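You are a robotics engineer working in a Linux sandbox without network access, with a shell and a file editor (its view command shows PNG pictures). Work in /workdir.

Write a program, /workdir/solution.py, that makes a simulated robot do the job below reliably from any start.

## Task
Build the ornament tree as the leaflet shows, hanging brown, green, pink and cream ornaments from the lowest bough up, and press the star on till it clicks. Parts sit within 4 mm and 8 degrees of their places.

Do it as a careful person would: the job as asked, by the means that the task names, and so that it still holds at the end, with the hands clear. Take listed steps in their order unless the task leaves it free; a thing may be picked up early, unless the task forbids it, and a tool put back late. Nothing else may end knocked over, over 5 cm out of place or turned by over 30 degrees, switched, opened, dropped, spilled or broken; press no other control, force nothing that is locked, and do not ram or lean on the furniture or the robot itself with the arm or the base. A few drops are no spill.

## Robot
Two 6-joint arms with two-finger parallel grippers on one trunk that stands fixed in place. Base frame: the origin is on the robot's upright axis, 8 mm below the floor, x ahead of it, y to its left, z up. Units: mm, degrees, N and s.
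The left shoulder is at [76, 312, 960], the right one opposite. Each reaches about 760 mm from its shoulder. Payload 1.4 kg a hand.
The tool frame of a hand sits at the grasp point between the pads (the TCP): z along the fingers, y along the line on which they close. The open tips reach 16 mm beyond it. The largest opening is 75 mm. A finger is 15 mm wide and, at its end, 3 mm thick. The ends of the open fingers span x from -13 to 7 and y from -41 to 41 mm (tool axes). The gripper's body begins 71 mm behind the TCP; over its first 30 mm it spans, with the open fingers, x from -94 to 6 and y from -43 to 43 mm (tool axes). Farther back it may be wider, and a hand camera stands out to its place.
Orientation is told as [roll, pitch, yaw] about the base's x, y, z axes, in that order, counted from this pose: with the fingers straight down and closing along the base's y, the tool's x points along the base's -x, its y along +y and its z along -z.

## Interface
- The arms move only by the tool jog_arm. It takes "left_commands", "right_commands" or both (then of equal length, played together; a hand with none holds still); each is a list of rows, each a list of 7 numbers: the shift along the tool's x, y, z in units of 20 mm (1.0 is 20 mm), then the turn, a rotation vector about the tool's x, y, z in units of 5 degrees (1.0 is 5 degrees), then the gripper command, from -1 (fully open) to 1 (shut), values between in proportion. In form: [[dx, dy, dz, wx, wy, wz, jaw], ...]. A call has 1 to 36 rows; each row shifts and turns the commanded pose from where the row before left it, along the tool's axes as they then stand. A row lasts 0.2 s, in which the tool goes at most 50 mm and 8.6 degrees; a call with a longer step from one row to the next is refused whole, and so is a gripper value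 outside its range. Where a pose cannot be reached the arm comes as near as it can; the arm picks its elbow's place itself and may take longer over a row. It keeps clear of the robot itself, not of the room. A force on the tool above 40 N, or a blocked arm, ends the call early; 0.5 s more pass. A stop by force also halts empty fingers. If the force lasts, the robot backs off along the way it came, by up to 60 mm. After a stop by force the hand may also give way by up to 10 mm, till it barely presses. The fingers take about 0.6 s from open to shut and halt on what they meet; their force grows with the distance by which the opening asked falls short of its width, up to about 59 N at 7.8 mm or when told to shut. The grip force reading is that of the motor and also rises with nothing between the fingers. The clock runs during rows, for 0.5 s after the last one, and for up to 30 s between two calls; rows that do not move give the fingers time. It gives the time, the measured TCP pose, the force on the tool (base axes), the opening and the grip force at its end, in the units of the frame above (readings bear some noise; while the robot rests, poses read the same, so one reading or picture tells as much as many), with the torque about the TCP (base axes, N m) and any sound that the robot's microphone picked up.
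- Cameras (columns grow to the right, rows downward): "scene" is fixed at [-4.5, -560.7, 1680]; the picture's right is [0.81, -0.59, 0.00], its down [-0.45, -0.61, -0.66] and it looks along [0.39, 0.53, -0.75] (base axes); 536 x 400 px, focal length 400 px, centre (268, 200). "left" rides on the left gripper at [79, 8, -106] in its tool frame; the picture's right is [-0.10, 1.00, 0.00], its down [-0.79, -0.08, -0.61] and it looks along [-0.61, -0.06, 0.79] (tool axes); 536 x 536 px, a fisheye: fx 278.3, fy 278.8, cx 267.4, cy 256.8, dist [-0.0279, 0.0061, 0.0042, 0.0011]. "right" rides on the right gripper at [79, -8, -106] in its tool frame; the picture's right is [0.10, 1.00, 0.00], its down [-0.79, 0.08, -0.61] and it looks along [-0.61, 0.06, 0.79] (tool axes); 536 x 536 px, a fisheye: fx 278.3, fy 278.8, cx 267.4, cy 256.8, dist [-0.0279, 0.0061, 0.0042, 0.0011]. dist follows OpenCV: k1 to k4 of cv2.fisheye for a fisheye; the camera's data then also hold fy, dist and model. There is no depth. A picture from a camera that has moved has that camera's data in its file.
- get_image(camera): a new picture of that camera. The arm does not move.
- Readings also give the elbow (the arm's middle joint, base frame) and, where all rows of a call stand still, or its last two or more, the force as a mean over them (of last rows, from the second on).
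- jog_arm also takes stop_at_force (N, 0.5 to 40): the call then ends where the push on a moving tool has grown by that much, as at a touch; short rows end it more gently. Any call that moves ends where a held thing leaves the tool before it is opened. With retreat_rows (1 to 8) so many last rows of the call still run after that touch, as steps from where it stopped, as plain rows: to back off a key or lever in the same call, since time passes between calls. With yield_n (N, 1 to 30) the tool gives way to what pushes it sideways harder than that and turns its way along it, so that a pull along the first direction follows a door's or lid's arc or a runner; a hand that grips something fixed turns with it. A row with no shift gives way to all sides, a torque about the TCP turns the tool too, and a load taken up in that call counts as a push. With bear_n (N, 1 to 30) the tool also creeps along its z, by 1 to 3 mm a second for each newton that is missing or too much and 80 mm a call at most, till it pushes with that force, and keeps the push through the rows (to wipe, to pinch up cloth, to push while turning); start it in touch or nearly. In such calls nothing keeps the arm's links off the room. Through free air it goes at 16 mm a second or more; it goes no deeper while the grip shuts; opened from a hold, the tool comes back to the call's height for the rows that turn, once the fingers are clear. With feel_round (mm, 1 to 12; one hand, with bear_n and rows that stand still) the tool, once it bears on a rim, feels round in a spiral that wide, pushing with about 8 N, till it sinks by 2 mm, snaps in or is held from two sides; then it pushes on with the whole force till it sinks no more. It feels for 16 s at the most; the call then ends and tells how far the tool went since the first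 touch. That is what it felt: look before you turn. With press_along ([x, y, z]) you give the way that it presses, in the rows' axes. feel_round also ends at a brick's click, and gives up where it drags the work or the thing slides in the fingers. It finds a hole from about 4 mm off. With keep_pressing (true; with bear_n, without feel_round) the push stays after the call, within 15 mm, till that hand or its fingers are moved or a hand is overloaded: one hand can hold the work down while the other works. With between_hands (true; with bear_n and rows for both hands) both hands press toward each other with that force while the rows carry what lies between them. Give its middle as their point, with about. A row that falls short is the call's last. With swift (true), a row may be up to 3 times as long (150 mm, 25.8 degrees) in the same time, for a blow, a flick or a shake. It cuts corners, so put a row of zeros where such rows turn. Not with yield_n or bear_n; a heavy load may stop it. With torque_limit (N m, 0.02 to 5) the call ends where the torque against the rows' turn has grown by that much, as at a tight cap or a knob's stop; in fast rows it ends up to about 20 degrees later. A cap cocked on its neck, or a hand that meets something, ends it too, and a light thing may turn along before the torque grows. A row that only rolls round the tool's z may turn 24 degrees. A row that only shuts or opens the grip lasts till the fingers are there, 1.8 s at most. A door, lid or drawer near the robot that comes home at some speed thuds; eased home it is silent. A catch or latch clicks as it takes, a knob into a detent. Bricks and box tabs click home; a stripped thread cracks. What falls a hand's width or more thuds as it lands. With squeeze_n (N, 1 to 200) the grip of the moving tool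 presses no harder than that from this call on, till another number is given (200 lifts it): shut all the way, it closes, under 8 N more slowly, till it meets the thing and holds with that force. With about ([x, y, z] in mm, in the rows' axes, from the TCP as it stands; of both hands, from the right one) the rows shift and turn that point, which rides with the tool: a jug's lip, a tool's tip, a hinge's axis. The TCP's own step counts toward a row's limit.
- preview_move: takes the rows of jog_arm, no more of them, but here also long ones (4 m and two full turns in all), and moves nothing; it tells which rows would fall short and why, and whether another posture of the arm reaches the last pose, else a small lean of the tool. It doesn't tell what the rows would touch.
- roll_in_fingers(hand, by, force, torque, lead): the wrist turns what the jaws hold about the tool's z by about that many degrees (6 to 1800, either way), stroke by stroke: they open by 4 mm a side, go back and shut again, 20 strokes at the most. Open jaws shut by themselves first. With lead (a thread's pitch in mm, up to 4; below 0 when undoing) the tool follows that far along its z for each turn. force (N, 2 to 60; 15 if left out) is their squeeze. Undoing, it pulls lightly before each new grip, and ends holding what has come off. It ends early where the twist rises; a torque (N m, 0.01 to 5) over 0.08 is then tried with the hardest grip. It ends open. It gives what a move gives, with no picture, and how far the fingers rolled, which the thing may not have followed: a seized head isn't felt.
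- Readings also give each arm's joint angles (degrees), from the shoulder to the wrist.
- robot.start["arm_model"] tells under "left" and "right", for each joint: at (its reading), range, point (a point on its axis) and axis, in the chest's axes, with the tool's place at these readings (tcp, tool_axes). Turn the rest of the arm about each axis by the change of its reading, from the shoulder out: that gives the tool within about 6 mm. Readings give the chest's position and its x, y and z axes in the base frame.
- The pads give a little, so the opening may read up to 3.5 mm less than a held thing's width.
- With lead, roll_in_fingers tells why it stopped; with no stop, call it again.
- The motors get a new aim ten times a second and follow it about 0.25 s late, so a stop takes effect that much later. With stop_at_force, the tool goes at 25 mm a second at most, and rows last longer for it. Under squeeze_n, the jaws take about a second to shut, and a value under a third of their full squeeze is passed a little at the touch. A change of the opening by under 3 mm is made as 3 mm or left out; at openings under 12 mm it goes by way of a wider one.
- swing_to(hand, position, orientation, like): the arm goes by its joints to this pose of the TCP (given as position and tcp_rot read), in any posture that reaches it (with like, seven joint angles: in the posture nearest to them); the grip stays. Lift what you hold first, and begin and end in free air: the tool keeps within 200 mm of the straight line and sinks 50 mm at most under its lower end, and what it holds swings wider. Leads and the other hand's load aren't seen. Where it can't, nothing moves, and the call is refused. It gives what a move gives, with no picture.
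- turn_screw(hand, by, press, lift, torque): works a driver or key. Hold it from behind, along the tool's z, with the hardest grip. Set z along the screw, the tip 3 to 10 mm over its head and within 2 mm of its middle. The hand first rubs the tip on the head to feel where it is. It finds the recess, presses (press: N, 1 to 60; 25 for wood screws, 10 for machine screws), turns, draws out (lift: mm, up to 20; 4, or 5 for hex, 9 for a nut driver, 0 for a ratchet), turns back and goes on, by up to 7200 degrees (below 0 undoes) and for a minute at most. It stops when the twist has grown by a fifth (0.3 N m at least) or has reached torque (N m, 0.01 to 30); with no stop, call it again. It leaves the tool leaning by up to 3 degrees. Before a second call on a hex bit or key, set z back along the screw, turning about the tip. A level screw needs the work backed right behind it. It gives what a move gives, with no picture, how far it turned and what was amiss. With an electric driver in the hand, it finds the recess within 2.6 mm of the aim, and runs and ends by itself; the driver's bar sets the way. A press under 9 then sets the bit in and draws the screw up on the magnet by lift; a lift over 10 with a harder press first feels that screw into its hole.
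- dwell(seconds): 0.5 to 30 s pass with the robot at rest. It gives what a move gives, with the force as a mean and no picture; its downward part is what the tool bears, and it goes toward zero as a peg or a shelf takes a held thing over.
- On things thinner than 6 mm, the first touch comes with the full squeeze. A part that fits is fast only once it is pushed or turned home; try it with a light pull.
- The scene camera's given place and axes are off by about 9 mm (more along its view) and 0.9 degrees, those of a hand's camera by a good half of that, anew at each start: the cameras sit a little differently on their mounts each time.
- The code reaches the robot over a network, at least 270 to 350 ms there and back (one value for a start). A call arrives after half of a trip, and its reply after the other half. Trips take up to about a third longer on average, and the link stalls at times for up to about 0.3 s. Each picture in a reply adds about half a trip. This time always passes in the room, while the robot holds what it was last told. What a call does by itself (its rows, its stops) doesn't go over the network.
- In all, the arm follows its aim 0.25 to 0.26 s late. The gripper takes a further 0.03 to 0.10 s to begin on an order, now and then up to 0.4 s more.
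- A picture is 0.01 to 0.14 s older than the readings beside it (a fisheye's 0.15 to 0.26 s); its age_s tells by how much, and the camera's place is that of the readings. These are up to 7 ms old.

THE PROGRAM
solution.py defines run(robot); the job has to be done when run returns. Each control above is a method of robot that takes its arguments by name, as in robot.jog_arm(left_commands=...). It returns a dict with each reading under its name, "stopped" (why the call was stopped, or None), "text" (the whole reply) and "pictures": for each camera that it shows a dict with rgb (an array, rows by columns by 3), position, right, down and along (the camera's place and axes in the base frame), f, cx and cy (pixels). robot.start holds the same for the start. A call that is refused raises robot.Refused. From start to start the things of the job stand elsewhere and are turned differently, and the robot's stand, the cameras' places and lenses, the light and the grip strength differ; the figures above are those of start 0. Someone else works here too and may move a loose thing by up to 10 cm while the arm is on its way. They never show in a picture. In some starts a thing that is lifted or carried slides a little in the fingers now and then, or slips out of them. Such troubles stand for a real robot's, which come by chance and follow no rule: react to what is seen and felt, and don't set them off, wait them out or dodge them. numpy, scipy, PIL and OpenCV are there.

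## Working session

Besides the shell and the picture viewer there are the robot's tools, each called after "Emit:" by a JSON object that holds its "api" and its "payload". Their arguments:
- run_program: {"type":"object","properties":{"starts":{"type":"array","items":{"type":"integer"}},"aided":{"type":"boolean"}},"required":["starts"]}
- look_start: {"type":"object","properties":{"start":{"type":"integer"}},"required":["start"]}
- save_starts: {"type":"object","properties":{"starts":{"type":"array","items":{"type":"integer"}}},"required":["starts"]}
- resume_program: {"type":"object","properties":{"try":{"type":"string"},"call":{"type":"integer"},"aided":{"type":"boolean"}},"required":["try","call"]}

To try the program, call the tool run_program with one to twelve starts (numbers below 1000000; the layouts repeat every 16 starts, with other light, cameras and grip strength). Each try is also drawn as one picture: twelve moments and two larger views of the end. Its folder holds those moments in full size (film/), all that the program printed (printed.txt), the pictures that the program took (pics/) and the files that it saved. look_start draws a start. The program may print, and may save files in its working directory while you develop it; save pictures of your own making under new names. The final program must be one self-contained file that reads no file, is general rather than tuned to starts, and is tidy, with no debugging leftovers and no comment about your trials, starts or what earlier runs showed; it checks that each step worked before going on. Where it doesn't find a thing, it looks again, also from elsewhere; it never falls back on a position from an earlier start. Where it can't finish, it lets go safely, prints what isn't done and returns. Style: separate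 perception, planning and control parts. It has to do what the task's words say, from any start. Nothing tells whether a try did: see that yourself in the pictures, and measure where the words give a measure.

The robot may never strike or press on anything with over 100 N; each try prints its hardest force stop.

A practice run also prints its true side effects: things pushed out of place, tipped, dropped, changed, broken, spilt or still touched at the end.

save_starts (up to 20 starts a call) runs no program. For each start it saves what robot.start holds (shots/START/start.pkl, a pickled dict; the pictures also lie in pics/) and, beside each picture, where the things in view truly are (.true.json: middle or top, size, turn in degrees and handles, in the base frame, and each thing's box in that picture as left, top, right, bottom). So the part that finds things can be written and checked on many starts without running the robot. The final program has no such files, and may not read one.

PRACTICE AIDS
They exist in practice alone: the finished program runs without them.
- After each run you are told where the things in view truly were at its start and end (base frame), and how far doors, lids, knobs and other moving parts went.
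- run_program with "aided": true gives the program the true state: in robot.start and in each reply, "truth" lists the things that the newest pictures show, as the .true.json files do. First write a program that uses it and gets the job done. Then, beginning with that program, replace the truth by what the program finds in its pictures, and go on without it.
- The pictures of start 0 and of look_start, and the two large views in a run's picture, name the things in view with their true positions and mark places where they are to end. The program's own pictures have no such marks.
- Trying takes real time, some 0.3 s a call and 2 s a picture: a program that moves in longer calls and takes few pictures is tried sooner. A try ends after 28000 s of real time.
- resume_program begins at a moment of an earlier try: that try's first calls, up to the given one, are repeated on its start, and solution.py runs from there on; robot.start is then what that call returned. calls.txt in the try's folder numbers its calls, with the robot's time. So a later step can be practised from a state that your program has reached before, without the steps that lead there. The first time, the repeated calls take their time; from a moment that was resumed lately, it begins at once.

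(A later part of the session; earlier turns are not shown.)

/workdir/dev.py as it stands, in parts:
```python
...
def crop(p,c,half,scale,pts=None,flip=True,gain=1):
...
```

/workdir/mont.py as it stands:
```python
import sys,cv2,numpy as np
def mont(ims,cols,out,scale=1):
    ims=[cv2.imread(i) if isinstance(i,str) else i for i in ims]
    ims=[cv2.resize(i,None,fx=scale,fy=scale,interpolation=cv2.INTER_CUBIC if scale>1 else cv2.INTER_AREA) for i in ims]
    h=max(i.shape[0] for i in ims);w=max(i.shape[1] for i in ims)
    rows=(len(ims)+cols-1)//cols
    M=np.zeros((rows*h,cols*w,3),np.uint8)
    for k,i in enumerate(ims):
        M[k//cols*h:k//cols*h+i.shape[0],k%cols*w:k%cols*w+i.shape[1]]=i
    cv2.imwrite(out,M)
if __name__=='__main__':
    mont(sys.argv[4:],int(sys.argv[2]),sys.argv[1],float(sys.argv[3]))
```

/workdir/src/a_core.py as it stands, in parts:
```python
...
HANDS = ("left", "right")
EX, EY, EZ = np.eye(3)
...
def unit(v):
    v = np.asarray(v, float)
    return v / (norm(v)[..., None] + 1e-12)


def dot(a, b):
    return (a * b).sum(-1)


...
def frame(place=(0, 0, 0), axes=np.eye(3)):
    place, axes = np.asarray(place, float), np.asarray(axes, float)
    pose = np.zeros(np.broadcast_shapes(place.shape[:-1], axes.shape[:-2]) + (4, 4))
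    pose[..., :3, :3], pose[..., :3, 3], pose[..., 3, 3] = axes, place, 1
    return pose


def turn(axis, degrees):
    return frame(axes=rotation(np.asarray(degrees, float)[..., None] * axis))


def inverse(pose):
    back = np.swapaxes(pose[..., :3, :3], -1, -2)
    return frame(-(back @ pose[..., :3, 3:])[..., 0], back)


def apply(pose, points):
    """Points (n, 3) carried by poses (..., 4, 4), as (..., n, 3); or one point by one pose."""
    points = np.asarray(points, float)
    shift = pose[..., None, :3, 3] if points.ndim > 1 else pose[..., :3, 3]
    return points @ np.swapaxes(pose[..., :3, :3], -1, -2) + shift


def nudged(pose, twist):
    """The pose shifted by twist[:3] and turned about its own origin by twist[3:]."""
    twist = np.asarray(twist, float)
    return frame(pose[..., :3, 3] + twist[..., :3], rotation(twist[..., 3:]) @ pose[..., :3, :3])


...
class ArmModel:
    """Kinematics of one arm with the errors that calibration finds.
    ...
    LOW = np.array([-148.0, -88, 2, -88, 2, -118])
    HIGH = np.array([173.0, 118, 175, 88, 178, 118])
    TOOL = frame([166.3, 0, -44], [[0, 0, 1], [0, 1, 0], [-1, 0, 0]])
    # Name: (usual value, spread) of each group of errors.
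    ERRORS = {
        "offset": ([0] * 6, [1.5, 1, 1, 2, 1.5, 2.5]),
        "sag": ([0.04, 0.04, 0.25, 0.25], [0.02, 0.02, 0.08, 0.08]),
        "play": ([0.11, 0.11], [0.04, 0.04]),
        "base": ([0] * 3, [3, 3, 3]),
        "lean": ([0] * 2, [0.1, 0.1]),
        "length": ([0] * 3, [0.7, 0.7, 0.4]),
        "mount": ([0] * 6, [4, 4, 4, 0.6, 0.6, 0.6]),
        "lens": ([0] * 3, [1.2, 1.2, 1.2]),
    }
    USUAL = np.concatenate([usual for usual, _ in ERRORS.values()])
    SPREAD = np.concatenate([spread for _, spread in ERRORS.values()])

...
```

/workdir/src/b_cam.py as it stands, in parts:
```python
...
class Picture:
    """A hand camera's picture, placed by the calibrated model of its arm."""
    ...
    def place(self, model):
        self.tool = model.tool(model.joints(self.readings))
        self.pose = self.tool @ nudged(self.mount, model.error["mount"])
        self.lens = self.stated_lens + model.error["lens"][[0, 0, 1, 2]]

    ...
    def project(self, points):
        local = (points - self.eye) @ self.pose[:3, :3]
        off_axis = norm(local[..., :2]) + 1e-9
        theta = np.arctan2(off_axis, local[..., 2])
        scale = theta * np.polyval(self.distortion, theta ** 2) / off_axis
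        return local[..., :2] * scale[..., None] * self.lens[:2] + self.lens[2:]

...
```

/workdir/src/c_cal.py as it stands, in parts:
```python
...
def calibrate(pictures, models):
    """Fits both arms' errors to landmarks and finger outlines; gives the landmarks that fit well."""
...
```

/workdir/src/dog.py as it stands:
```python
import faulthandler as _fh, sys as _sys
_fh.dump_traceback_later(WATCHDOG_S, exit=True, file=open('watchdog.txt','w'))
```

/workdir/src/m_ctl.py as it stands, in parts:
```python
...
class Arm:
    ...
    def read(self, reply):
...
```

Emit:
{"api": "run_program", "payload": {"starts": [12], "aided": true}}

```text
start 12: the program ran to its end; ended at 173 s after 126 calls; force stops 0; side effects: none; picture: runs/005_start12/film.png
truly, at the start (base frame, mm): ornament tree stand middle [562.0, 130.0, 862.0], turned -110.0 degrees; turned trunk middle [449.0, -336.0, 750.0], turned 1.0 degrees; longest fir bough middle [637.0, 520.0, 767.0], turned -80.0 degrees; little brown paper ball middle [368.0, -56.0, 790.0], turned -89.0 degrees; little brown paper ball middle [369.0, -136.0, 790.0], turned -89.0 degrees; trunk bead middle [446.0, -230.0, 769.0], turned -89.0 degrees; long fir bough middle [574.0, 509.0, 767.0], turned -80.0 degrees; little green paper ball middle [374.0, -271.0, 790.0], turned 130.0 degrees; little green paper ball middle [443.0, -135.0, 790.0], turned -89.0 degrees; trunk bead middle [511.0, -229.0, 769.0], turned -89.0 degrees; short fir bough middle [512.0, 498.0, 767.0], turned -80.0 degrees; little pink paper drop middle [516.0, -54.0, 790.0], turned -89.0 degrees; little pink paper drop middle [517.0, -134.0, 790.0], turned -89.0 degrees; trunk bead middle [576.0, -229.0, 769.0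], turned -89.0 degrees; shortest fir bough middle [441.0, 542.0, 767.0], turned -80.0 degrees; little cream paper drop middle [590.0, -53.0, 790.0], turned -89.0 degrees
truly, at the end (base frame, mm): ornament tree stand middle [562.0, 130.0, 862.0], turned -110.0 degrees; turned trunk middle [449.0, -336.0, 750.0], turned 1.0 degrees; longest fir bough middle [637.0, 520.0, 767.0], turned -80.0 degrees; little brown paper ball middle [368.0, -56.0, 790.0], turned -89.0 degrees; little brown paper ball middle [369.0, -136.0, 790.0], turned -89.0 degrees; trunk bead middle [446.0, -230.0, 769.0], turned -89.0 degrees; long fir bough middle [574.0, 509.0, 767.0], turned -80.0 degrees; little green paper ball middle [374.0, -271.0, 790.0], turned 130.0 degrees; little green paper ball middle [443.0, -135.0, 790.0], turned -89.0 degrees; trunk bead middle [511.0, -229.0, 769.0], turned -89.0 degrees; short fir bough middle [512.0, 498.0, 767.0], turned -80.0 degrees; little pink paper drop middle [516.0, -54.0, 790.0], turned -89.0 degrees; little pink paper drop middle [517.0, -134.0, 790.0], turned -89.0 degrees; trunk bead middle [576.0, -229.0, 769.0], turned -89.0 degrees; little cream paper drop middle [590.0, -53.0, 790.0], turned -89.0 degrees; little cream paper drop middle [591.0, -133.0, 790.0], turned -89.0 degrees
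.7 -104.8 1019. ] err [-0.5  0.4  0.3  0.2  0.2  0.3] F [-0.4 -0.3 -1.5] 74.8  
l  118.3 [330.4  40.1 919.8] err [ 0.4  0.1 -0.2  0.1 -0.1  0.2] F [ 2.  -1.1  0.5] 75.0  
r  120.1 [ 324.9 -126.3  990.4] err [-0.6 -0.4  0.8 -0.2 -0.1 -0.6] F [-2.7 -0.1 -0.8] 74.8  
r  122.4 [ 256.5 -106.1 1017.4] err [ 0.3 -0.9 -1.4  0.4  0.3  0.7] F [1.  0.6 0.2] 74.8  
l  128.5 [329.5  40.7 920. ] err [-0.5  0.7  0.  -0.2  0.4 -0.4] F [ 1.7 -1.6  0. ] 75.0  
r  130.3 [ 326.1 -126.5  990.7] err [ 0.6 -0.6  1.2 -0.3 -0.4 -0.5] F [-2.   0.6 -1.2] 74.8  
r  132.6 [ 256.8 -104.3 1019.6] err [ 0.6  0.8  0.8 -0.1  0.   0.6] F [0.7 1.4 0.4] 74.8  
l  134.9 [330.7  39.9 919.4] err [ 0.7 -0.1 -0.6  0.2 -0.   0.1] F [ 0.3 -0.4  0.3] 75.0  
r  136.8 [ 324.3 -126.9  988.7] err [-1.2 -0.9 -0.8 -0.   0.1 -0.5] F [-2.2  0.2 -1.4] 74.8  
r  139.0 [ 256.2 -105.6 1019.6] err [-0.  -0.4  0.8  0.2  0.   0.2] F [1.1 0.2 0.4] 74.8  
l  142.5 [348.3 401.1 950.2] err [-1.7  1.1  0.2 -0.3 -0.1  0.4] F [-0.5  0.3  0.4] 75.0  
r  144.7 [ 399.5 -250.5  930. ] err [-0.5 -0.5 -0.   0.1 -0.  -0. ] F [-2.2  0.3 -1.6] 74.8  
r  146.0 [ 400.2 -250.1  958.7] err [ 0.7  0.4 -1.3 -0.1  0.1  0.1] F [ 0.5 -0.1 -1. ] 74.8  
r  148.4 [ 368.7 -186.3  876.2] err [-0.3 -0.9  0.2 -0.   0.1 -0.5] F [-2.3  1.   0.4] 74.8  
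r  149.6 [ 368.9 -184.8  846.3] err [-0.1  0.7  0.3 -0.1  0.2  0.2] F [ 0.1 -0.2  1.2] 74.8  
r  151.3 [ 368.7 -184.5  875.2] err [-0.2  0.3 -1.1  0.   0.   0.1] F [ 0.4 -0.1 -0.6] 74.8  
r  153.1 [ 517.8 -183.7  876.8] err [ 0.8 -0.3  0.8 -0.2 -0.2  0.1] F [-4.   0.2  0.7] 74.8  
r  154.3 [ 516.3 -184.1  844.9] err [-0.7 -0.7 -1.1  0.1  0.   0.1] F [-5.9  0.3  0. ] 74.8  
r  156.0 [ 516.4 -184.4  872.8] err [ 0.1 -0.2 -2.  -0.   0.1 -0. ] F [ 0.7  0.1 -1. ] 74.8  
r  159.5 [ 439.3 -334.3  837.5] err [ 1.3  1.7  3.6  0.2 -0.1  0.1] F [ 3.7 -1.1  0.5] 74.8  
r  160.7 [ 437.8 -336.3  804.5] err [-0.1 -0.3  0.6  0.1 -0.2 -0. ] F [-0.6  0.9  1.3] 74.8  
r  162.4 [ 436.5 -335.9  833.2] err [-1.3  0.4 -1.3 -0.   0.1  0. ] F [ 2.9  1.2 -1. ] 74.8  
r  165.5 [ 437.8 -367.   824.8] err [ 0.  -0.2  0.6 -0.4  0.2 -0.4] F [-1.5  1.   0.8] 74.8  
r  166.7 [ 437.7 -366.8  794.5] err [-0.1 -0.   0.3  0.   0.2  0.1] F [-0.7  1.7  0.8] 74.8  
r  168.4 [ 437.4 -366.4  822.1] err [-0.3  0.5 -2.4  0.1  0.1  0. ] F [ 1.3  0.7 -1. ] 74.8  
r  171.4 [ 456.3 -227.7  857.8] err [-0.5  0.4  3.   0.2 -0.4  0.4] F [-5.1 -1.9 -0.5] 74.8  
r  172.6 [ 456.2 -228.   825.2] err [-0.5  0.1  0.4 -0.   0.1  0. ] F [1.6 0.1 0.9] 74.8
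```

```bash
cd /workdir; echo "_sys.stdout=open('log.txt','w',buffering=1)" >> src/dog.py; sed -n 3,32p runs/005_start12/printed.txt | cut -c1-200; grep -E "SKIP|reach" runs/005_start12/printed.txt | grep -v PREV | cut -c1-250; cat >> dev.py <<'E'
def pics(path):
    out=[]
    for d in pickle.load(open(path,'rb')) if isinstance(path,str) else path:
        p=Picture.__new__(Picture);p.__dict__.update(d);out.append(p)
    return out
def ortho(p,origin,ax,ay,xr,yr,res=0.25,grid=10,gain=1):
    xs=np.arange(xr[0],xr[1],res);ys=np.arange(yr[1],yr[0],-res)
    uv=p.project(np.asarray(origin,float)+xs[None,:,None]*ax+ys[:,None,None]*ay).astype(np.float32)
    im=cv2.remap(cv2.convertScaleAbs(p.rgb[...,::-1],alpha=gain),uv,None,cv2.INTER_CUBIC)
    if grid:
        for x in range(int(np.ceil(xr[0]/grid))*grid,int(xr[1]),grid):
            for y in range(int(np.ceil(yr[0]/grid))*grid,int(yr[1]),grid):
                cv2.circle(im,(int(round((x-xr[0])/res)),int(round((yr[1]-y)/res))),2 if x%(5*grid)==0 and y%(5*grid)==0 else 1,(0,0,255) if x==0 or y==0 else (255,255,0),-1)
    return im
E
cat > t1.py <<'E'
exec(open('dev.py').read())
P=pics('runs/005_start12/pics.pkl');print([(i,p.tag) for i,p in enumerate(P)][::3])
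G=[p for p in P if p.tag=='grip']
mont([crop(p,apply(p.tools['left'],[0,0,-90]),150,1.6,[apply(p.tools['left'],[[0,0,0],[79,8,-106],[-44,0,-166]])],gain=1.5) for p in [G[i] for i in (0,2,3,5,7,9,11,12)]],4,'v/a.png')
G=[p for p in P if p.tag in('parts','post')]
mont([crop(p,[268,290],130 if i<6 else 70,1.9 if i<6 else 3.5) for i,p in enumerate(G[:12])],4,'v/b.png')
E
python3 t1.py
```

```text
jaw 75 6.4 75.0 0.1 
jaw 75 7.9 75.0 0.1 
jaw 50 9.6 49.9 0.1 
jaw 50 11.3 49.9 0.0 
jaw 25 13.0 25.1 0.0 
jaw 25 15.1 25.1 0.0 
jaw 0 16.7 0.0 44.2 
jaw 0 18.4 0.0 44.1 
jaw 75 20.4 75.0 0.0 
jaw 75 21.8 74.8 0.0 
l [1, 0, 0] 23.0 [ 400.6  419.6 1049.8] err [-0.6 -0.4 -0.2  0.   0.  -0.1] F [ 0.2 -0.4 -0.6] 75.0  
l [1, 0, 0] 24.3 [ 401.4  420.  1050.5] err [ 0.2 -0.   0.5  0.  -0.1 -0. ] F [-1.7 -0.8 -1.8] 75.0  
l [1, 0, 0] 25.5 [ 401.2  420.1 1049.3] err [ 0.   0.1 -0.7  0.   0.  -0.1] F [0.7 1.8 0.7] 75.0  
l [0, 0, 0] 26.9 [ 400.6  420.8 1050.7] err [ 0.4  0.8  0.7 -0.2 -0.1  0.1] F [-1.1 -1.5 -1.4] 75.0  
l [0, 0, 0] 28.1 [ 400.6  419.6 1049.7] err [ 0.4 -0.4 -0.3 -0.2 -0.1  0. ] F [0.9 0.7 0.9] 75.0  
l [0, 1, 0] 29.3 [ 400.1  420.8 1050. ] err [-0.1 -0.2 -0.  -0.2 -0.1  0.1] F [1.6 0.3 1. ] 75.0  
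l [0, 1, 0] 30.5 [ 400.2  421.7 1050.7] err [ 0.   0.7  0.7  0.3  0.  -0.3] F [ 0.  -1.6 -1.1] 75.0  
l [0, -1, 0] 31.7 [ 399.8  418.9 1049.7] err [-0.4 -0.1 -0.3 -0.2  0.1  0. ] F [0.3 0.4 0.8] 75.0  
l [0, -1, 0] 32.9 [ 399.7  418.5 1049.6] err [-0.5 -0.5 -0.4  0.1  0.1 -0. ] F [0.2 1.3 1.4] 75.0  
l [0, -1, 1] 34.2 [ 400.2  418.7 1050.9] err [-0.  -0.3 -0.1  0.2  0.   0.1] F [-0.2  0.1 -0.8] 75.0  
l [0, -1, 1] 35.4 [ 400.1  419.5 1051. ] err [-0.1  0.5 -0.  -0.1  0.1  0.1] F [-0.6 -0.9 -1.2] 75.0  
l [0, -1, -1] 36.7 [ 400.   419.5 1050.7] err [-0.2  0.5  1.7 -0.2  0.1  0. ] F [ 1.2 -0.5  0.3] 75.0  
l [0, -1, -1] 37.9 [ 400.5  418.1 1047.8] err [ 0.3 -0.9 -1.2  0.2  0.1 -0.3] F [0. 0. 1.] 75.0  
PREV 800 0 9 every row is in reach
PREV 850 0 9 every row is in reach
PREV 900 0 9 every row is in reach
PREV 950 0 9 every row is in reach
PREV 800 -40 7 every row is in reach
PREV 850 -40 6 every row is in reach
PREV 900 -40 5 every row is in reach
SKIP  [467.7 524.3 887.6]
[(0, 'jaw'), (3, 'jaw'), (6, 'jaw'), (9, 'parts'), (12, 'parts'), (15, 'parts'), (18, 'post'), (21, 'grip'), (24, 'grip'), (27, 'grip'), (30, 'grip'), (33, 'grip'), (36, 'parts')]
```

View /workdir/v/a.png

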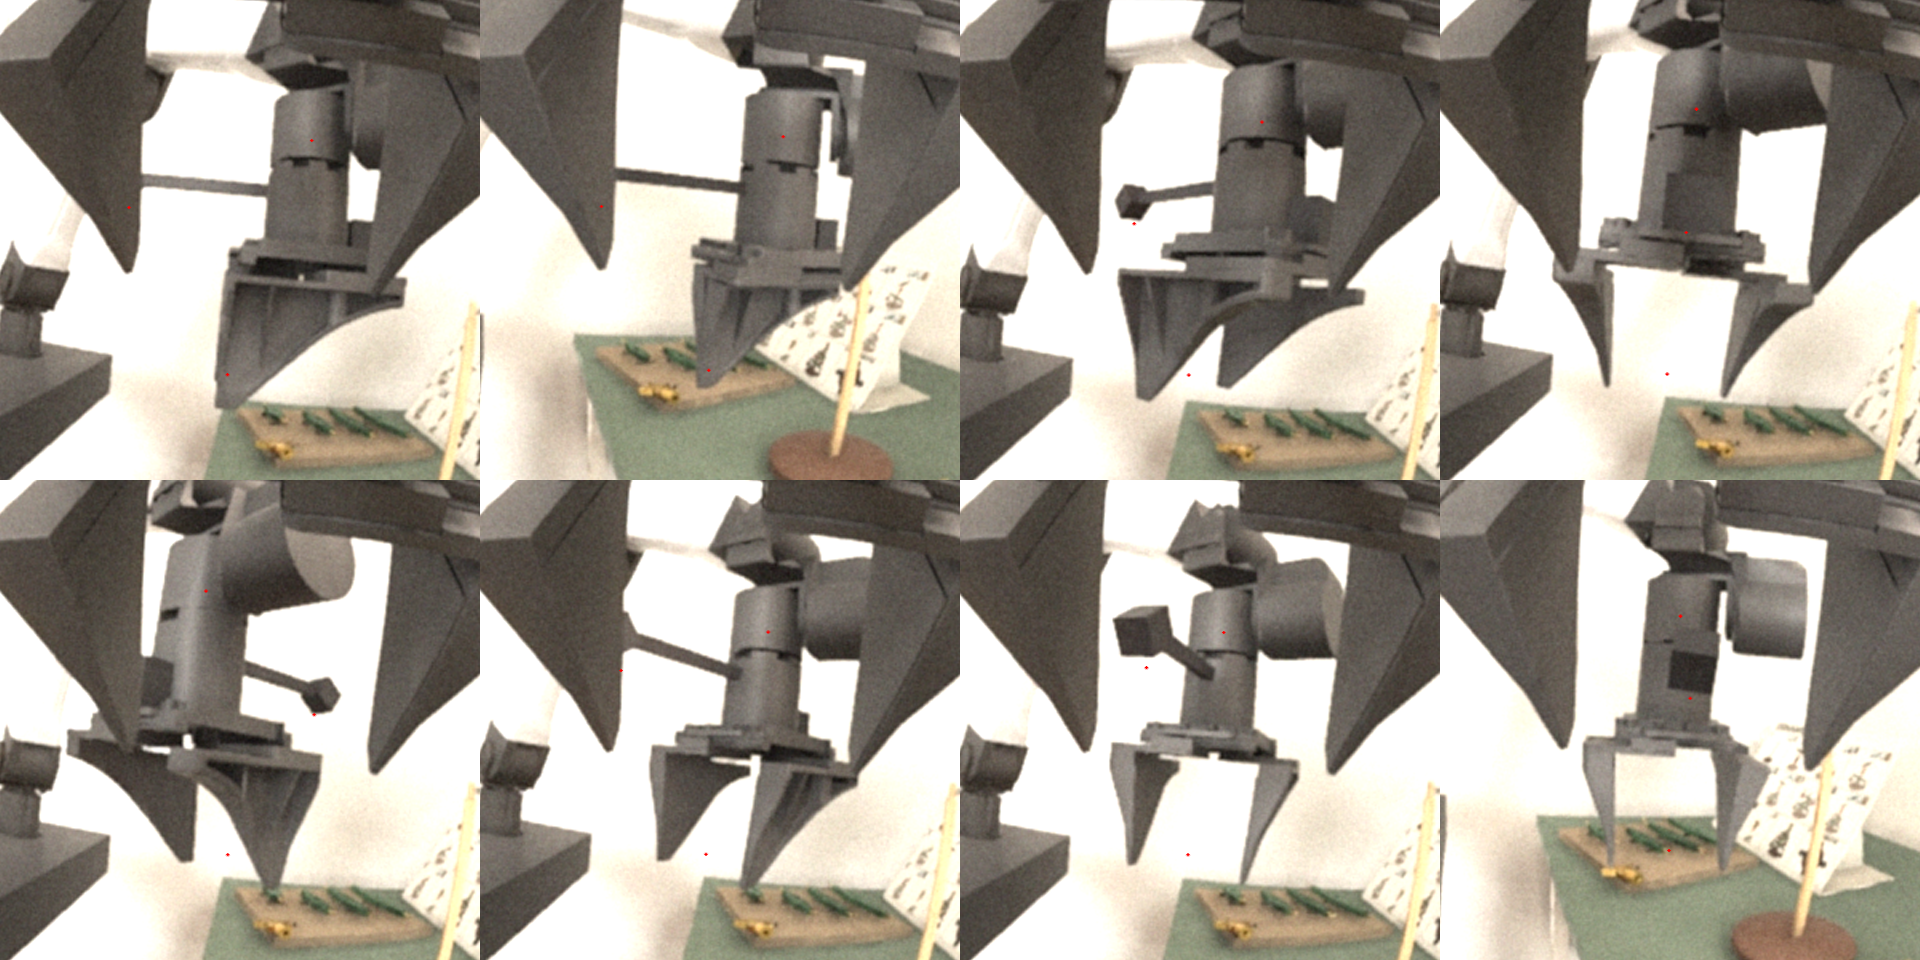

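View /workdir/v/b.png

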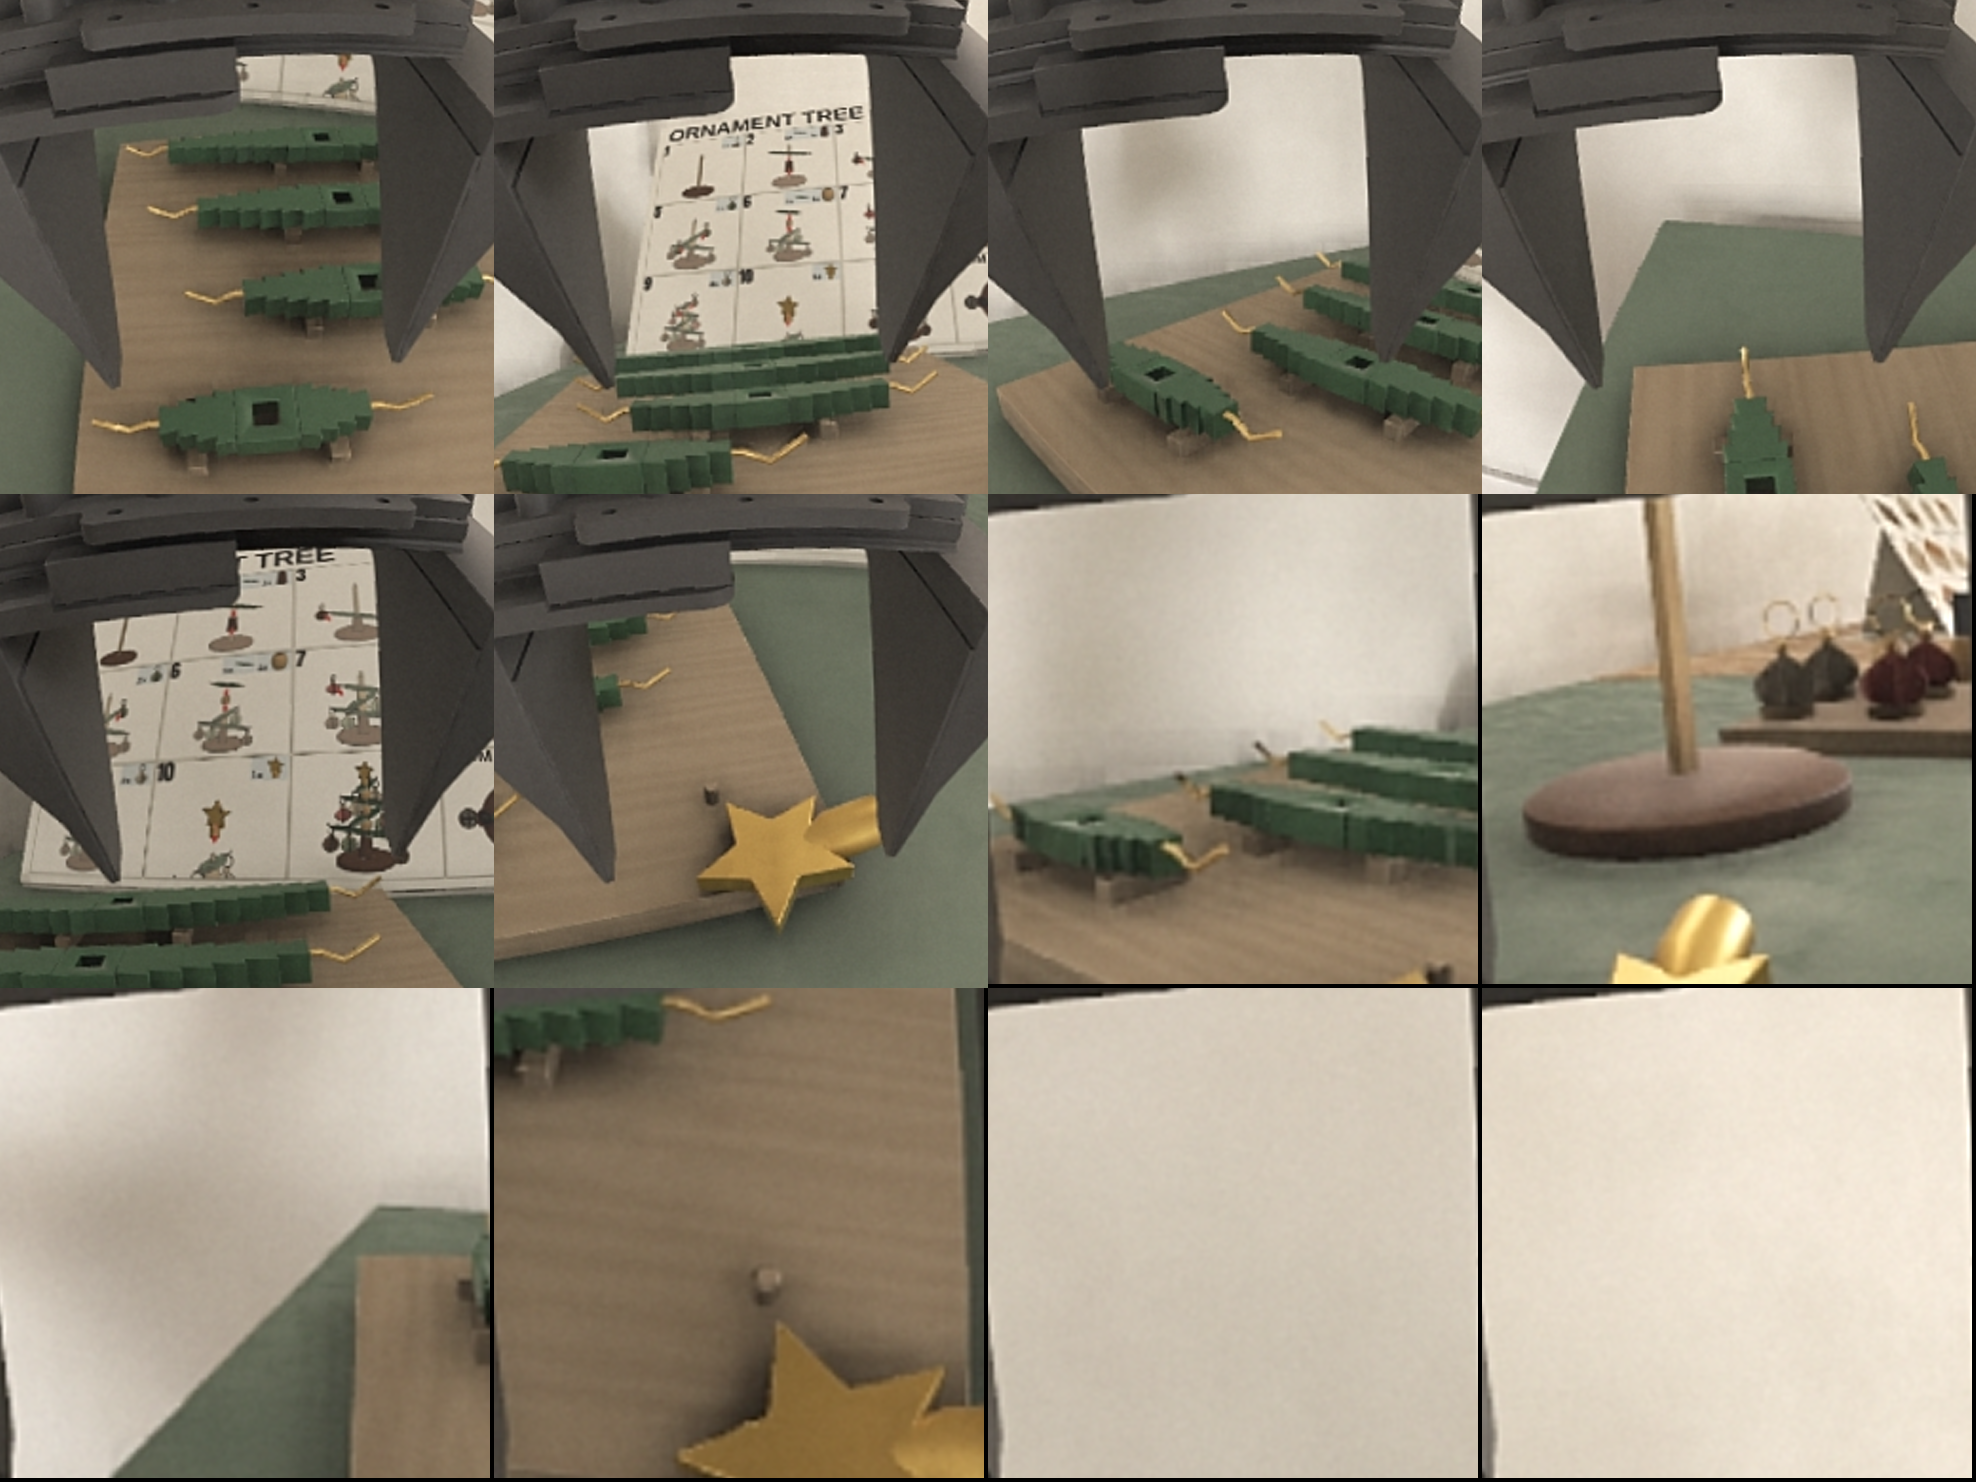

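```bash
cd /workdir; cat > t1.py <<'E'
exec(open('dev.py').read())
P=pics('runs/005_start12/pics.pkl')
G=[p for p in P if p.tag=='grip']
def o(p,off,ax,xr=(-140,110),yr=(-20,290)):
    T=p.tools['left'];return ortho(p,apply(T,off),T[:3,ax],-T[:3,2],xr,yr,.4,gain=1.5)
a=np.concatenate([o(G[1],[0,0,0],0),o(G[5],[-44,0,0],1,(-130,80)),o(G[12],[3,0,0],1,(-80,80)),o(G[9],[0,4,0],0,(-40,120))],1)
cv2.imwrite('v/a.png',a)
G=[p for p in P if p.tag in('parts','post')]
B=frame([441,542,767])@turn(EZ,-80);B2=frame([512,498,767])@turn(EZ,-80)
r1=np.concatenate([ortho(G[0],apply(B,[0,0,7]),B[:3,0],B[:3,1],(-80,80),(-25,25),.2),ortho(G[1],B2[:3,3],B[:3,0],EZ,(-100,100),(-25,25),.2)],1)
r2=np.concatenate([ortho(G[9],[410,385,766],-EY,EX,(-50,50),(-50,50),.2),ortho(G[5],[410,385,766],-EY,EX,(-50,50),(-50,50),.2)]+[ortho(p,[562,130,991],unit(np.cross([562,130,991]-p.eye,EZ)),EZ,(-20,20),(-80,20),.2) for p in G[10:13]]+[ortho(G[7],[562,130,734],unit(np.cross([562,130,991]-G[7].eye,EZ)),EZ,(-20,20),(-20,80),.2)],1)
def side(p,c,w): return ortho(p,c,unit(np.cross(c-p.eye,EZ)),EZ,(-w,w),(-10,90),.2,gain=1.3)
r3=np.concatenate([side(G[13],[369,-136,752],30),side(G[14],[517,-134,752],30),ortho(G[15],[449,-336,750],EX,EY,(-30,30),(-50,50),.2,gain=1.3),ortho(G[17],[446,-230,787],EX,EY,(-30,30),(-50,50),.2),ortho(G[16],[449,-368,748],EX,EZ,(-30,30),(-50,50),.2,gain=1.3),side(G[16],[511,-229,752],30)],1)
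cv2.imwrite('v/b.png',np.concatenate([r1,r2,r3]))
E
python3 t1.py
```

```text
(no output)
```

View /workdir/v/a.png

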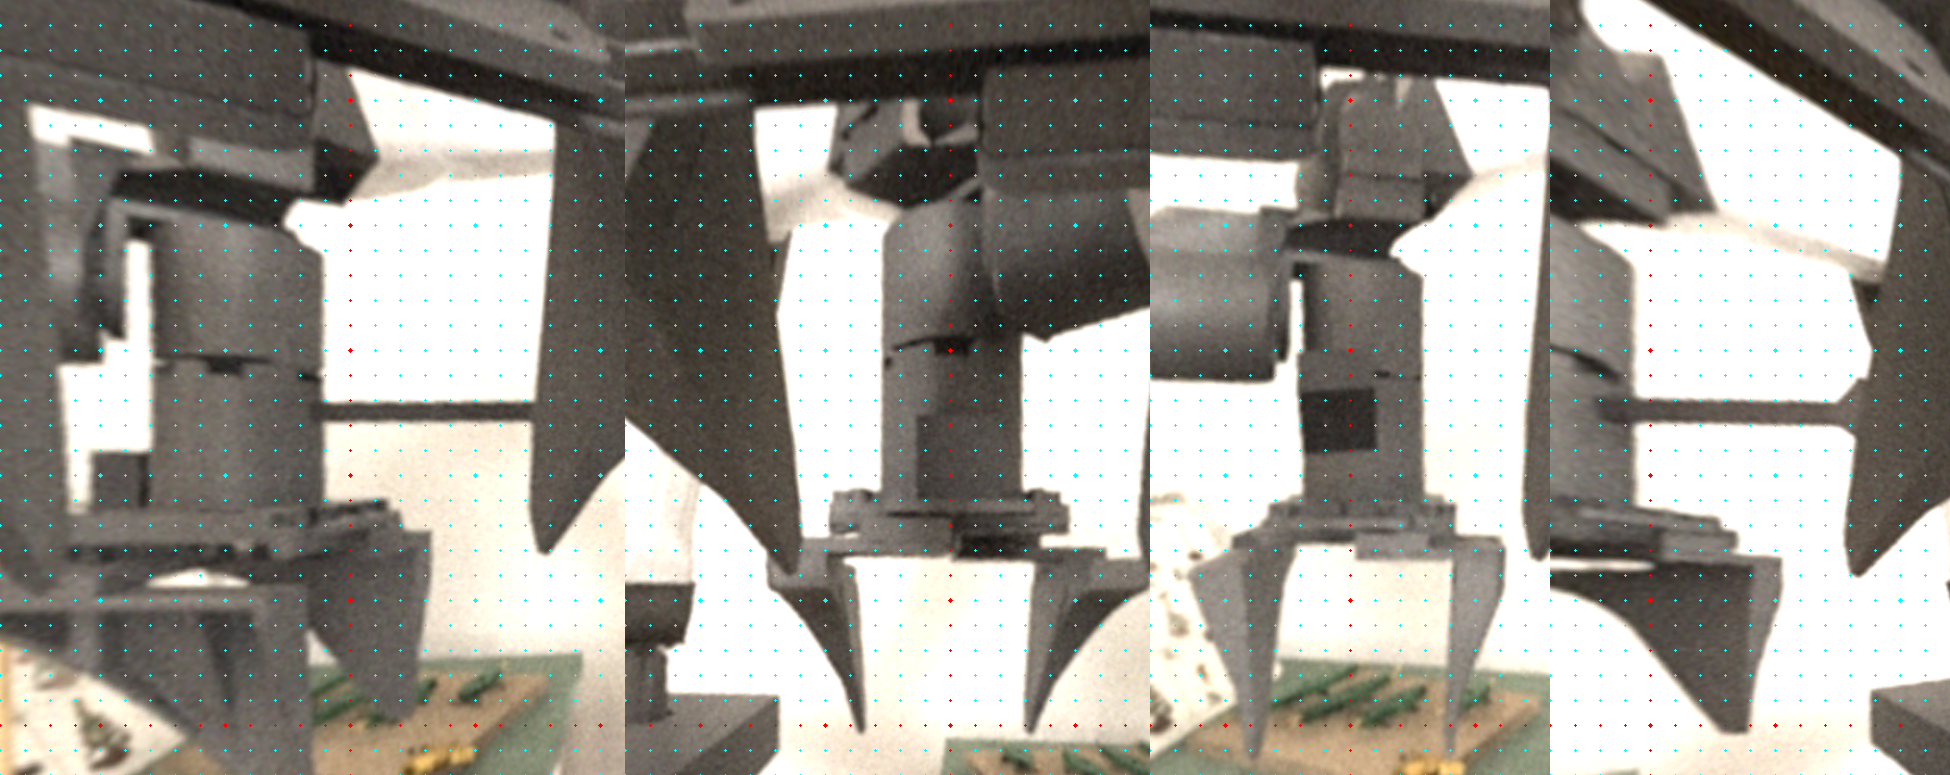

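View /workdir/v/b.png

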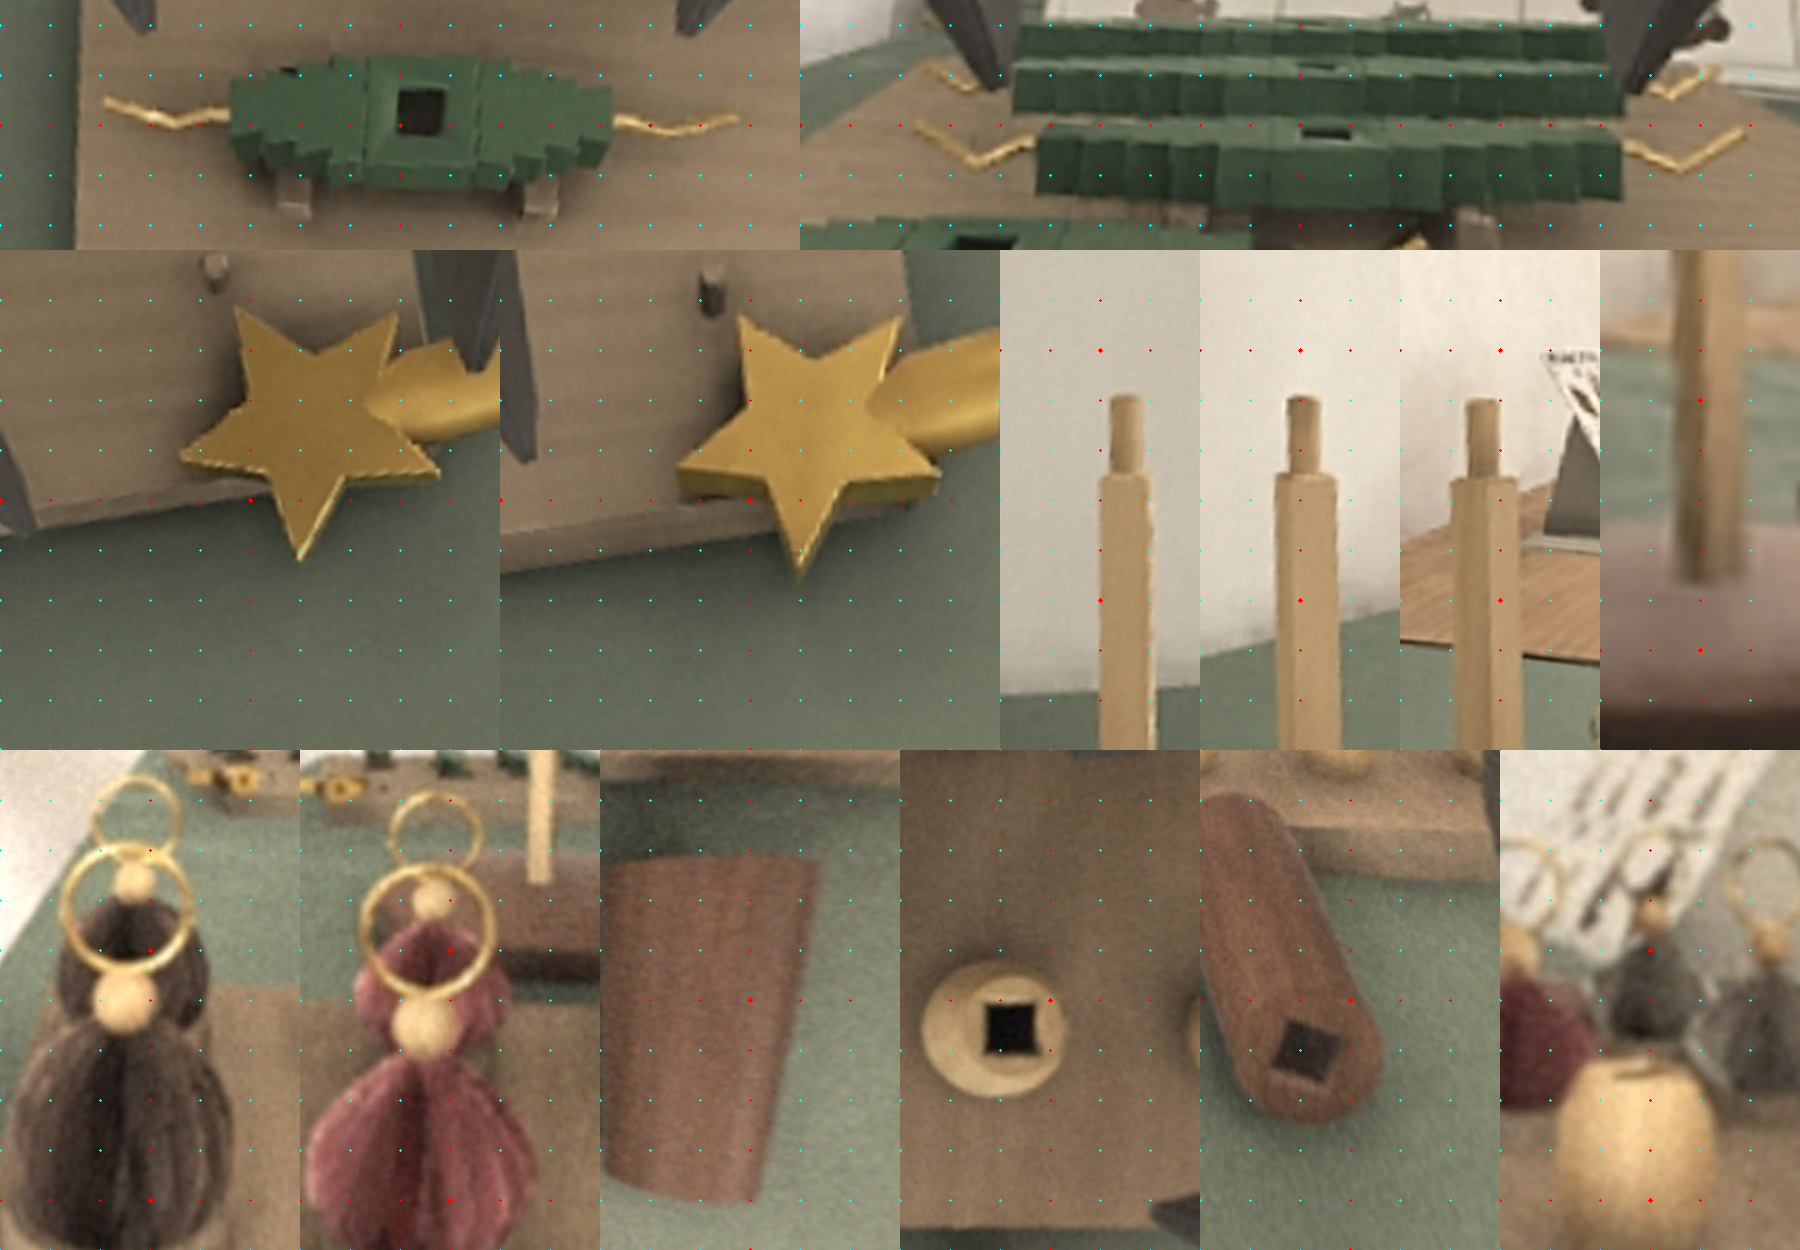

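```bash
cd /workdir; sed -i 's/"base": (\[0\] \* 3, \[3, 3, 3\])/"base": ([0] * 3, [7, 7, 7])/' src/a_core.py; cat > t1.py <<'E'
exec(open('dev.py').read())
finger_misses=lambda p,t:(np.zeros((0,9)),np.zeros(0))
D,E,_=pickle.load(open('cal12.pkl','rb'));P=pics(D);free={p.hand:p.free for p in P}
Q=pics('runs/005_start12/pics.pkl');G=[p for p in Q if p.tag in('parts','post')]
for p in Q:p.free=free[p.hand]
models={h:ArmModel(h,E[h]) for h in HANDS};P=P[::2]+G
X=calibrate(P,models)
for h in HANDS: print(models[h].error)
pickle.dump(([dict(p.__dict__) for p in P],{h:models[h].errors for h in HANDS},X),open('cal12b.pkl','wb'))
J=[p for p in Q if p.tag=='jaw'];ims=[]
for p in J: p.place(models[p.hand])
for p in J[:2]:
    T=p.tool
    for s in(1,-1): ims.append(ortho(p,apply(T,[0,s*p.opening/2,0]),T[:3,0],-T[:3,2],(-100,20),(-25,75),.25,gain=1.6))
mont(ims+[cv2.convertScaleAbs(p.rgb[::-1,::-1,::-1],alpha=1.6)[:400,40:520] for p in J[::2]],4,'v/a.png')
E
timeout 500 python3 t1.py
```

```text
{'offset': array([ 1.2 ,  0.44,  0.07, -2.44,  0.75, -1.89]), 'sag': array([0.04, 0.03, 0.22, 0.28]), 'play': array([0.08, 0.09]), 'base': array([-2.23, -0.42,  0.22]), 'lean': array([-0. , -0.1]), 'length': array([-0.37,  0.21,  0.2 ]), 'mount': array([-0.32,  1.11, -2.37, -1.02, -0.62,  0.05]), 'lens': array([0.19, 0.67, 0.6 ])}
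{'offset': array([-0.95,  0.41,  0.12,  0.65, -0.34,  2.46]), 'sag': array([0.04, 0.04, 0.28, 0.33]), 'play': array([0.15, 0.12]), 'base': array([ 2.56, -0.95,  0.18]), 'lean': array([0.02, 0.07]), 'length': array([-0.27,  0.17,  0.01]), 'mount': array([-1.89,  8.24,  4.73,  0.53, -0.34, -0.25]), 'lens': array([0.36, 0.8 , 0.07])}
```

View /workdir/v/a.png

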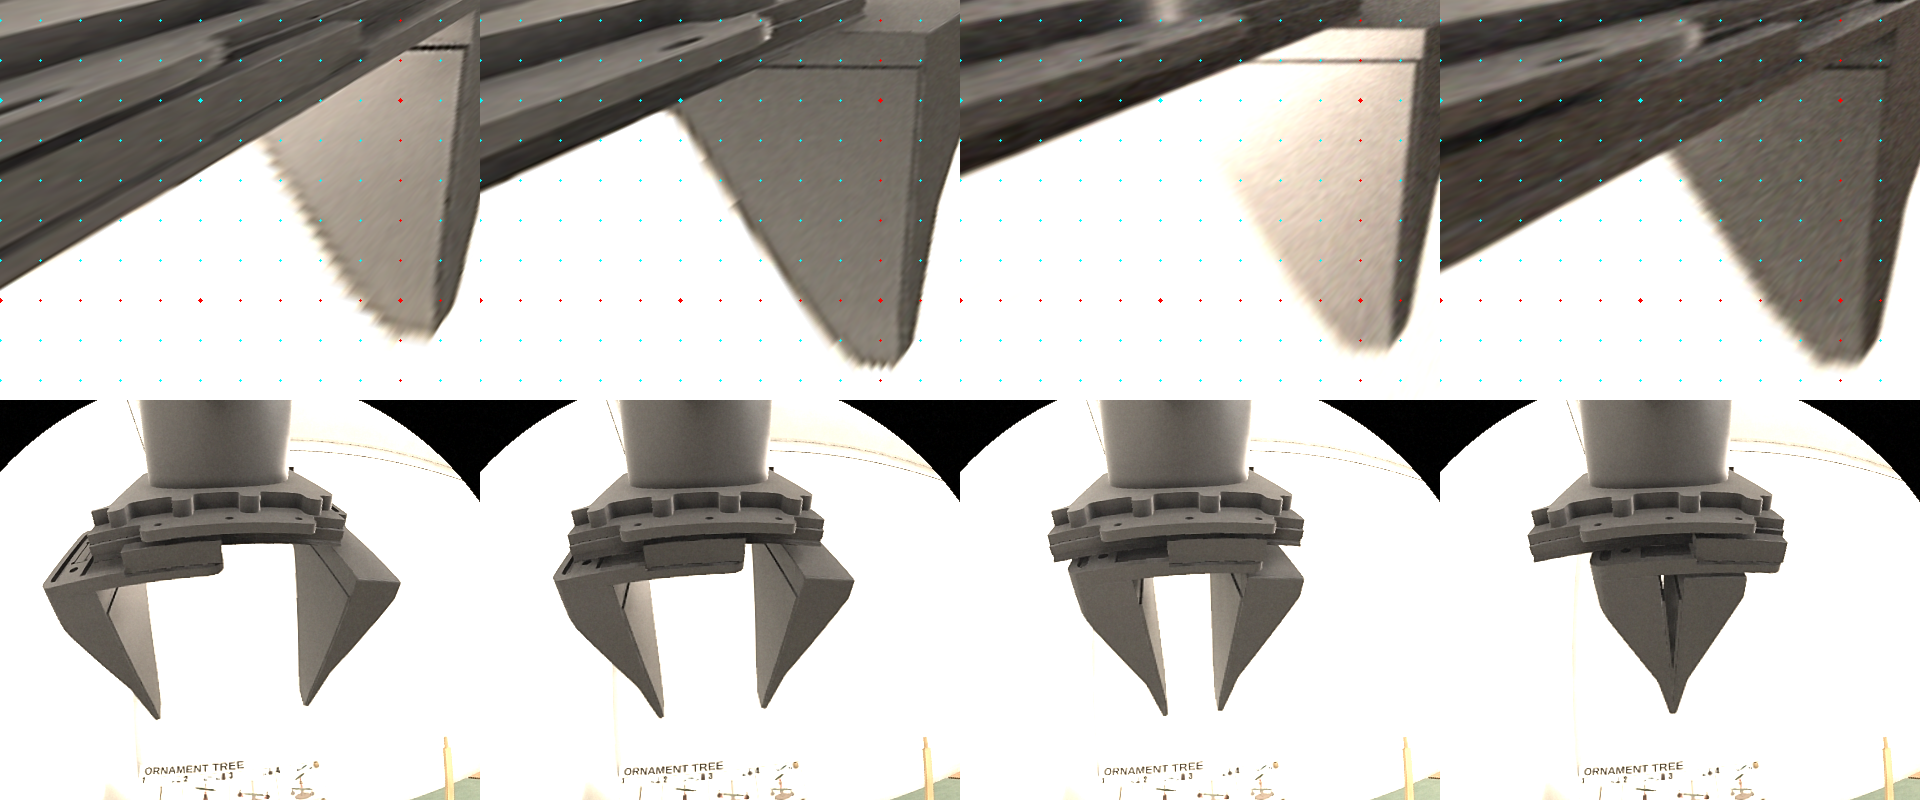

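```bash
cd /workdir; cat > t1.py <<'E'
exec(open('dev.py').read())
from scipy.optimize import least_squares
D,E,_=pickle.load(open('cal12b.pkl','rb'));models={h:ArmModel(h,E[h]) for h in HANDS}
J=[p for p in pics('runs/005_start12/pics.pkl') if p.tag=='jaw']
for p in J: p.place(models[p.hand]);p.m0=inverse(p.tool)@p.pose;p.g=cv2.GaussianBlur(p.rgb.mean(2).astype(np.float32),(0,0),.7)
V0=np.array([[-36,1.5,-30],[-9,0.3,11],[-3,0,15],[5,0.5,14.5],[5.5,3,13],[7.5,8,-12],[11,19.5,-52],[12.5,21,-66]],float)
seg=[(0,14),(1,3),(2,2),(3,1),(4,8),(5,12),(6,4)]
def samples(V,p,s,x):
    k=HANDS.index(p.hand);p.pose=frame([-44,0,0])@turn(EZ,x[k*7])@frame([44,0,0])@nudged(p.m0,x[k*7+1:k*7+7])
    W=(V+[0,p.opening/2,0])*[1,s,1];A=[];T=[]
    for i,n in seg:
        if p.opening<5 and i<4: continue
        t=(np.arange(n)[:,None]+.5)/n;A.append(W[i]+t*(W[i+1]-W[i]));T.append(0*t+unit(W[i+1]-W[i]))
    A=np.concatenate(A);u=p.project(A);t=unit(p.project(A+.1*np.concatenate(T))-u);return u,np.c_[-t[:,1],t[:,0]]*-s
x=np.zeros(14+24)
for L in(8,6,4,3,2,2):
    obs=[]
    for p in J:
        for s in(1,-1):
            u,n=samples(V0+x[14:].reshape(-1,3),p,s,x);o=np.arange(-L,L,.1);q=(u[:,None]+n[:,None]*o[:,None]).astype(np.float32)
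            g=cv2.remap(p.g,q+np.float32(.7*n[:,None]),None,cv2.INTER_CUBIC)-cv2.remap(p.g,q-np.float32(.7*n[:,None]),None,cv2.INTER_CUBIC);obs.append((p,s,u+n*o[g.argmax(1)][:,None],n))
    f=lambda x:np.r_[np.concatenate([dot(samples(V0+x[14:].reshape(-1,3),p,s,x)[0]-t,n) for p,s,t,n in obs])/.5,x/np.r_[[3,.5,.5,.5,.1,.1,.05]*2,[2]*24]]
    r=least_squares(f,x,loss='soft_l1');x=r.x;print(np.median(abs(r.fun))*.5)
print(x[:14].reshape(2,7));print(V0+x[14:].reshape(-1,3))
mont([crop(p,[268,300],200,1.2,[np.concatenate([samples(V0+x[14:].reshape(-1,3),p,s,x)[0] for s in(1,-1)]),[[a,b,c] for a in(6,12) for b in(-43,0,43) for c in(-90,-71)],[[-94,b,-71] for b in(-43,0,43)]],gain=1.3) for p in (J[0],J[1],J[5])],3,'v/a.png')
E
timeout 500 python3 t1.py
```

```text
0.345151917331463
0.3550979292325558
0.34197348351990786
0.3433916873719741
0.3323251876487705
0.35400349085857313
[[-0.42  0.49 -1.11  0.46 -0.14  0.03  0.01]
 [-0.22  0.   -1.22 -0.12 -0.4  -0.    0.01]]
[[-41.35   1.55 -26.95]
 [-13.58  -0.1    4.36]
 [ -4.18   0.09  15.14]
 [  5.03   0.21  14.64]
 [  8.26   1.51  12.54]
 [  8.41   6.53 -15.37]
 [  8.51  22.79 -54.78]
 [  9.19  22.32 -65.86]]
```

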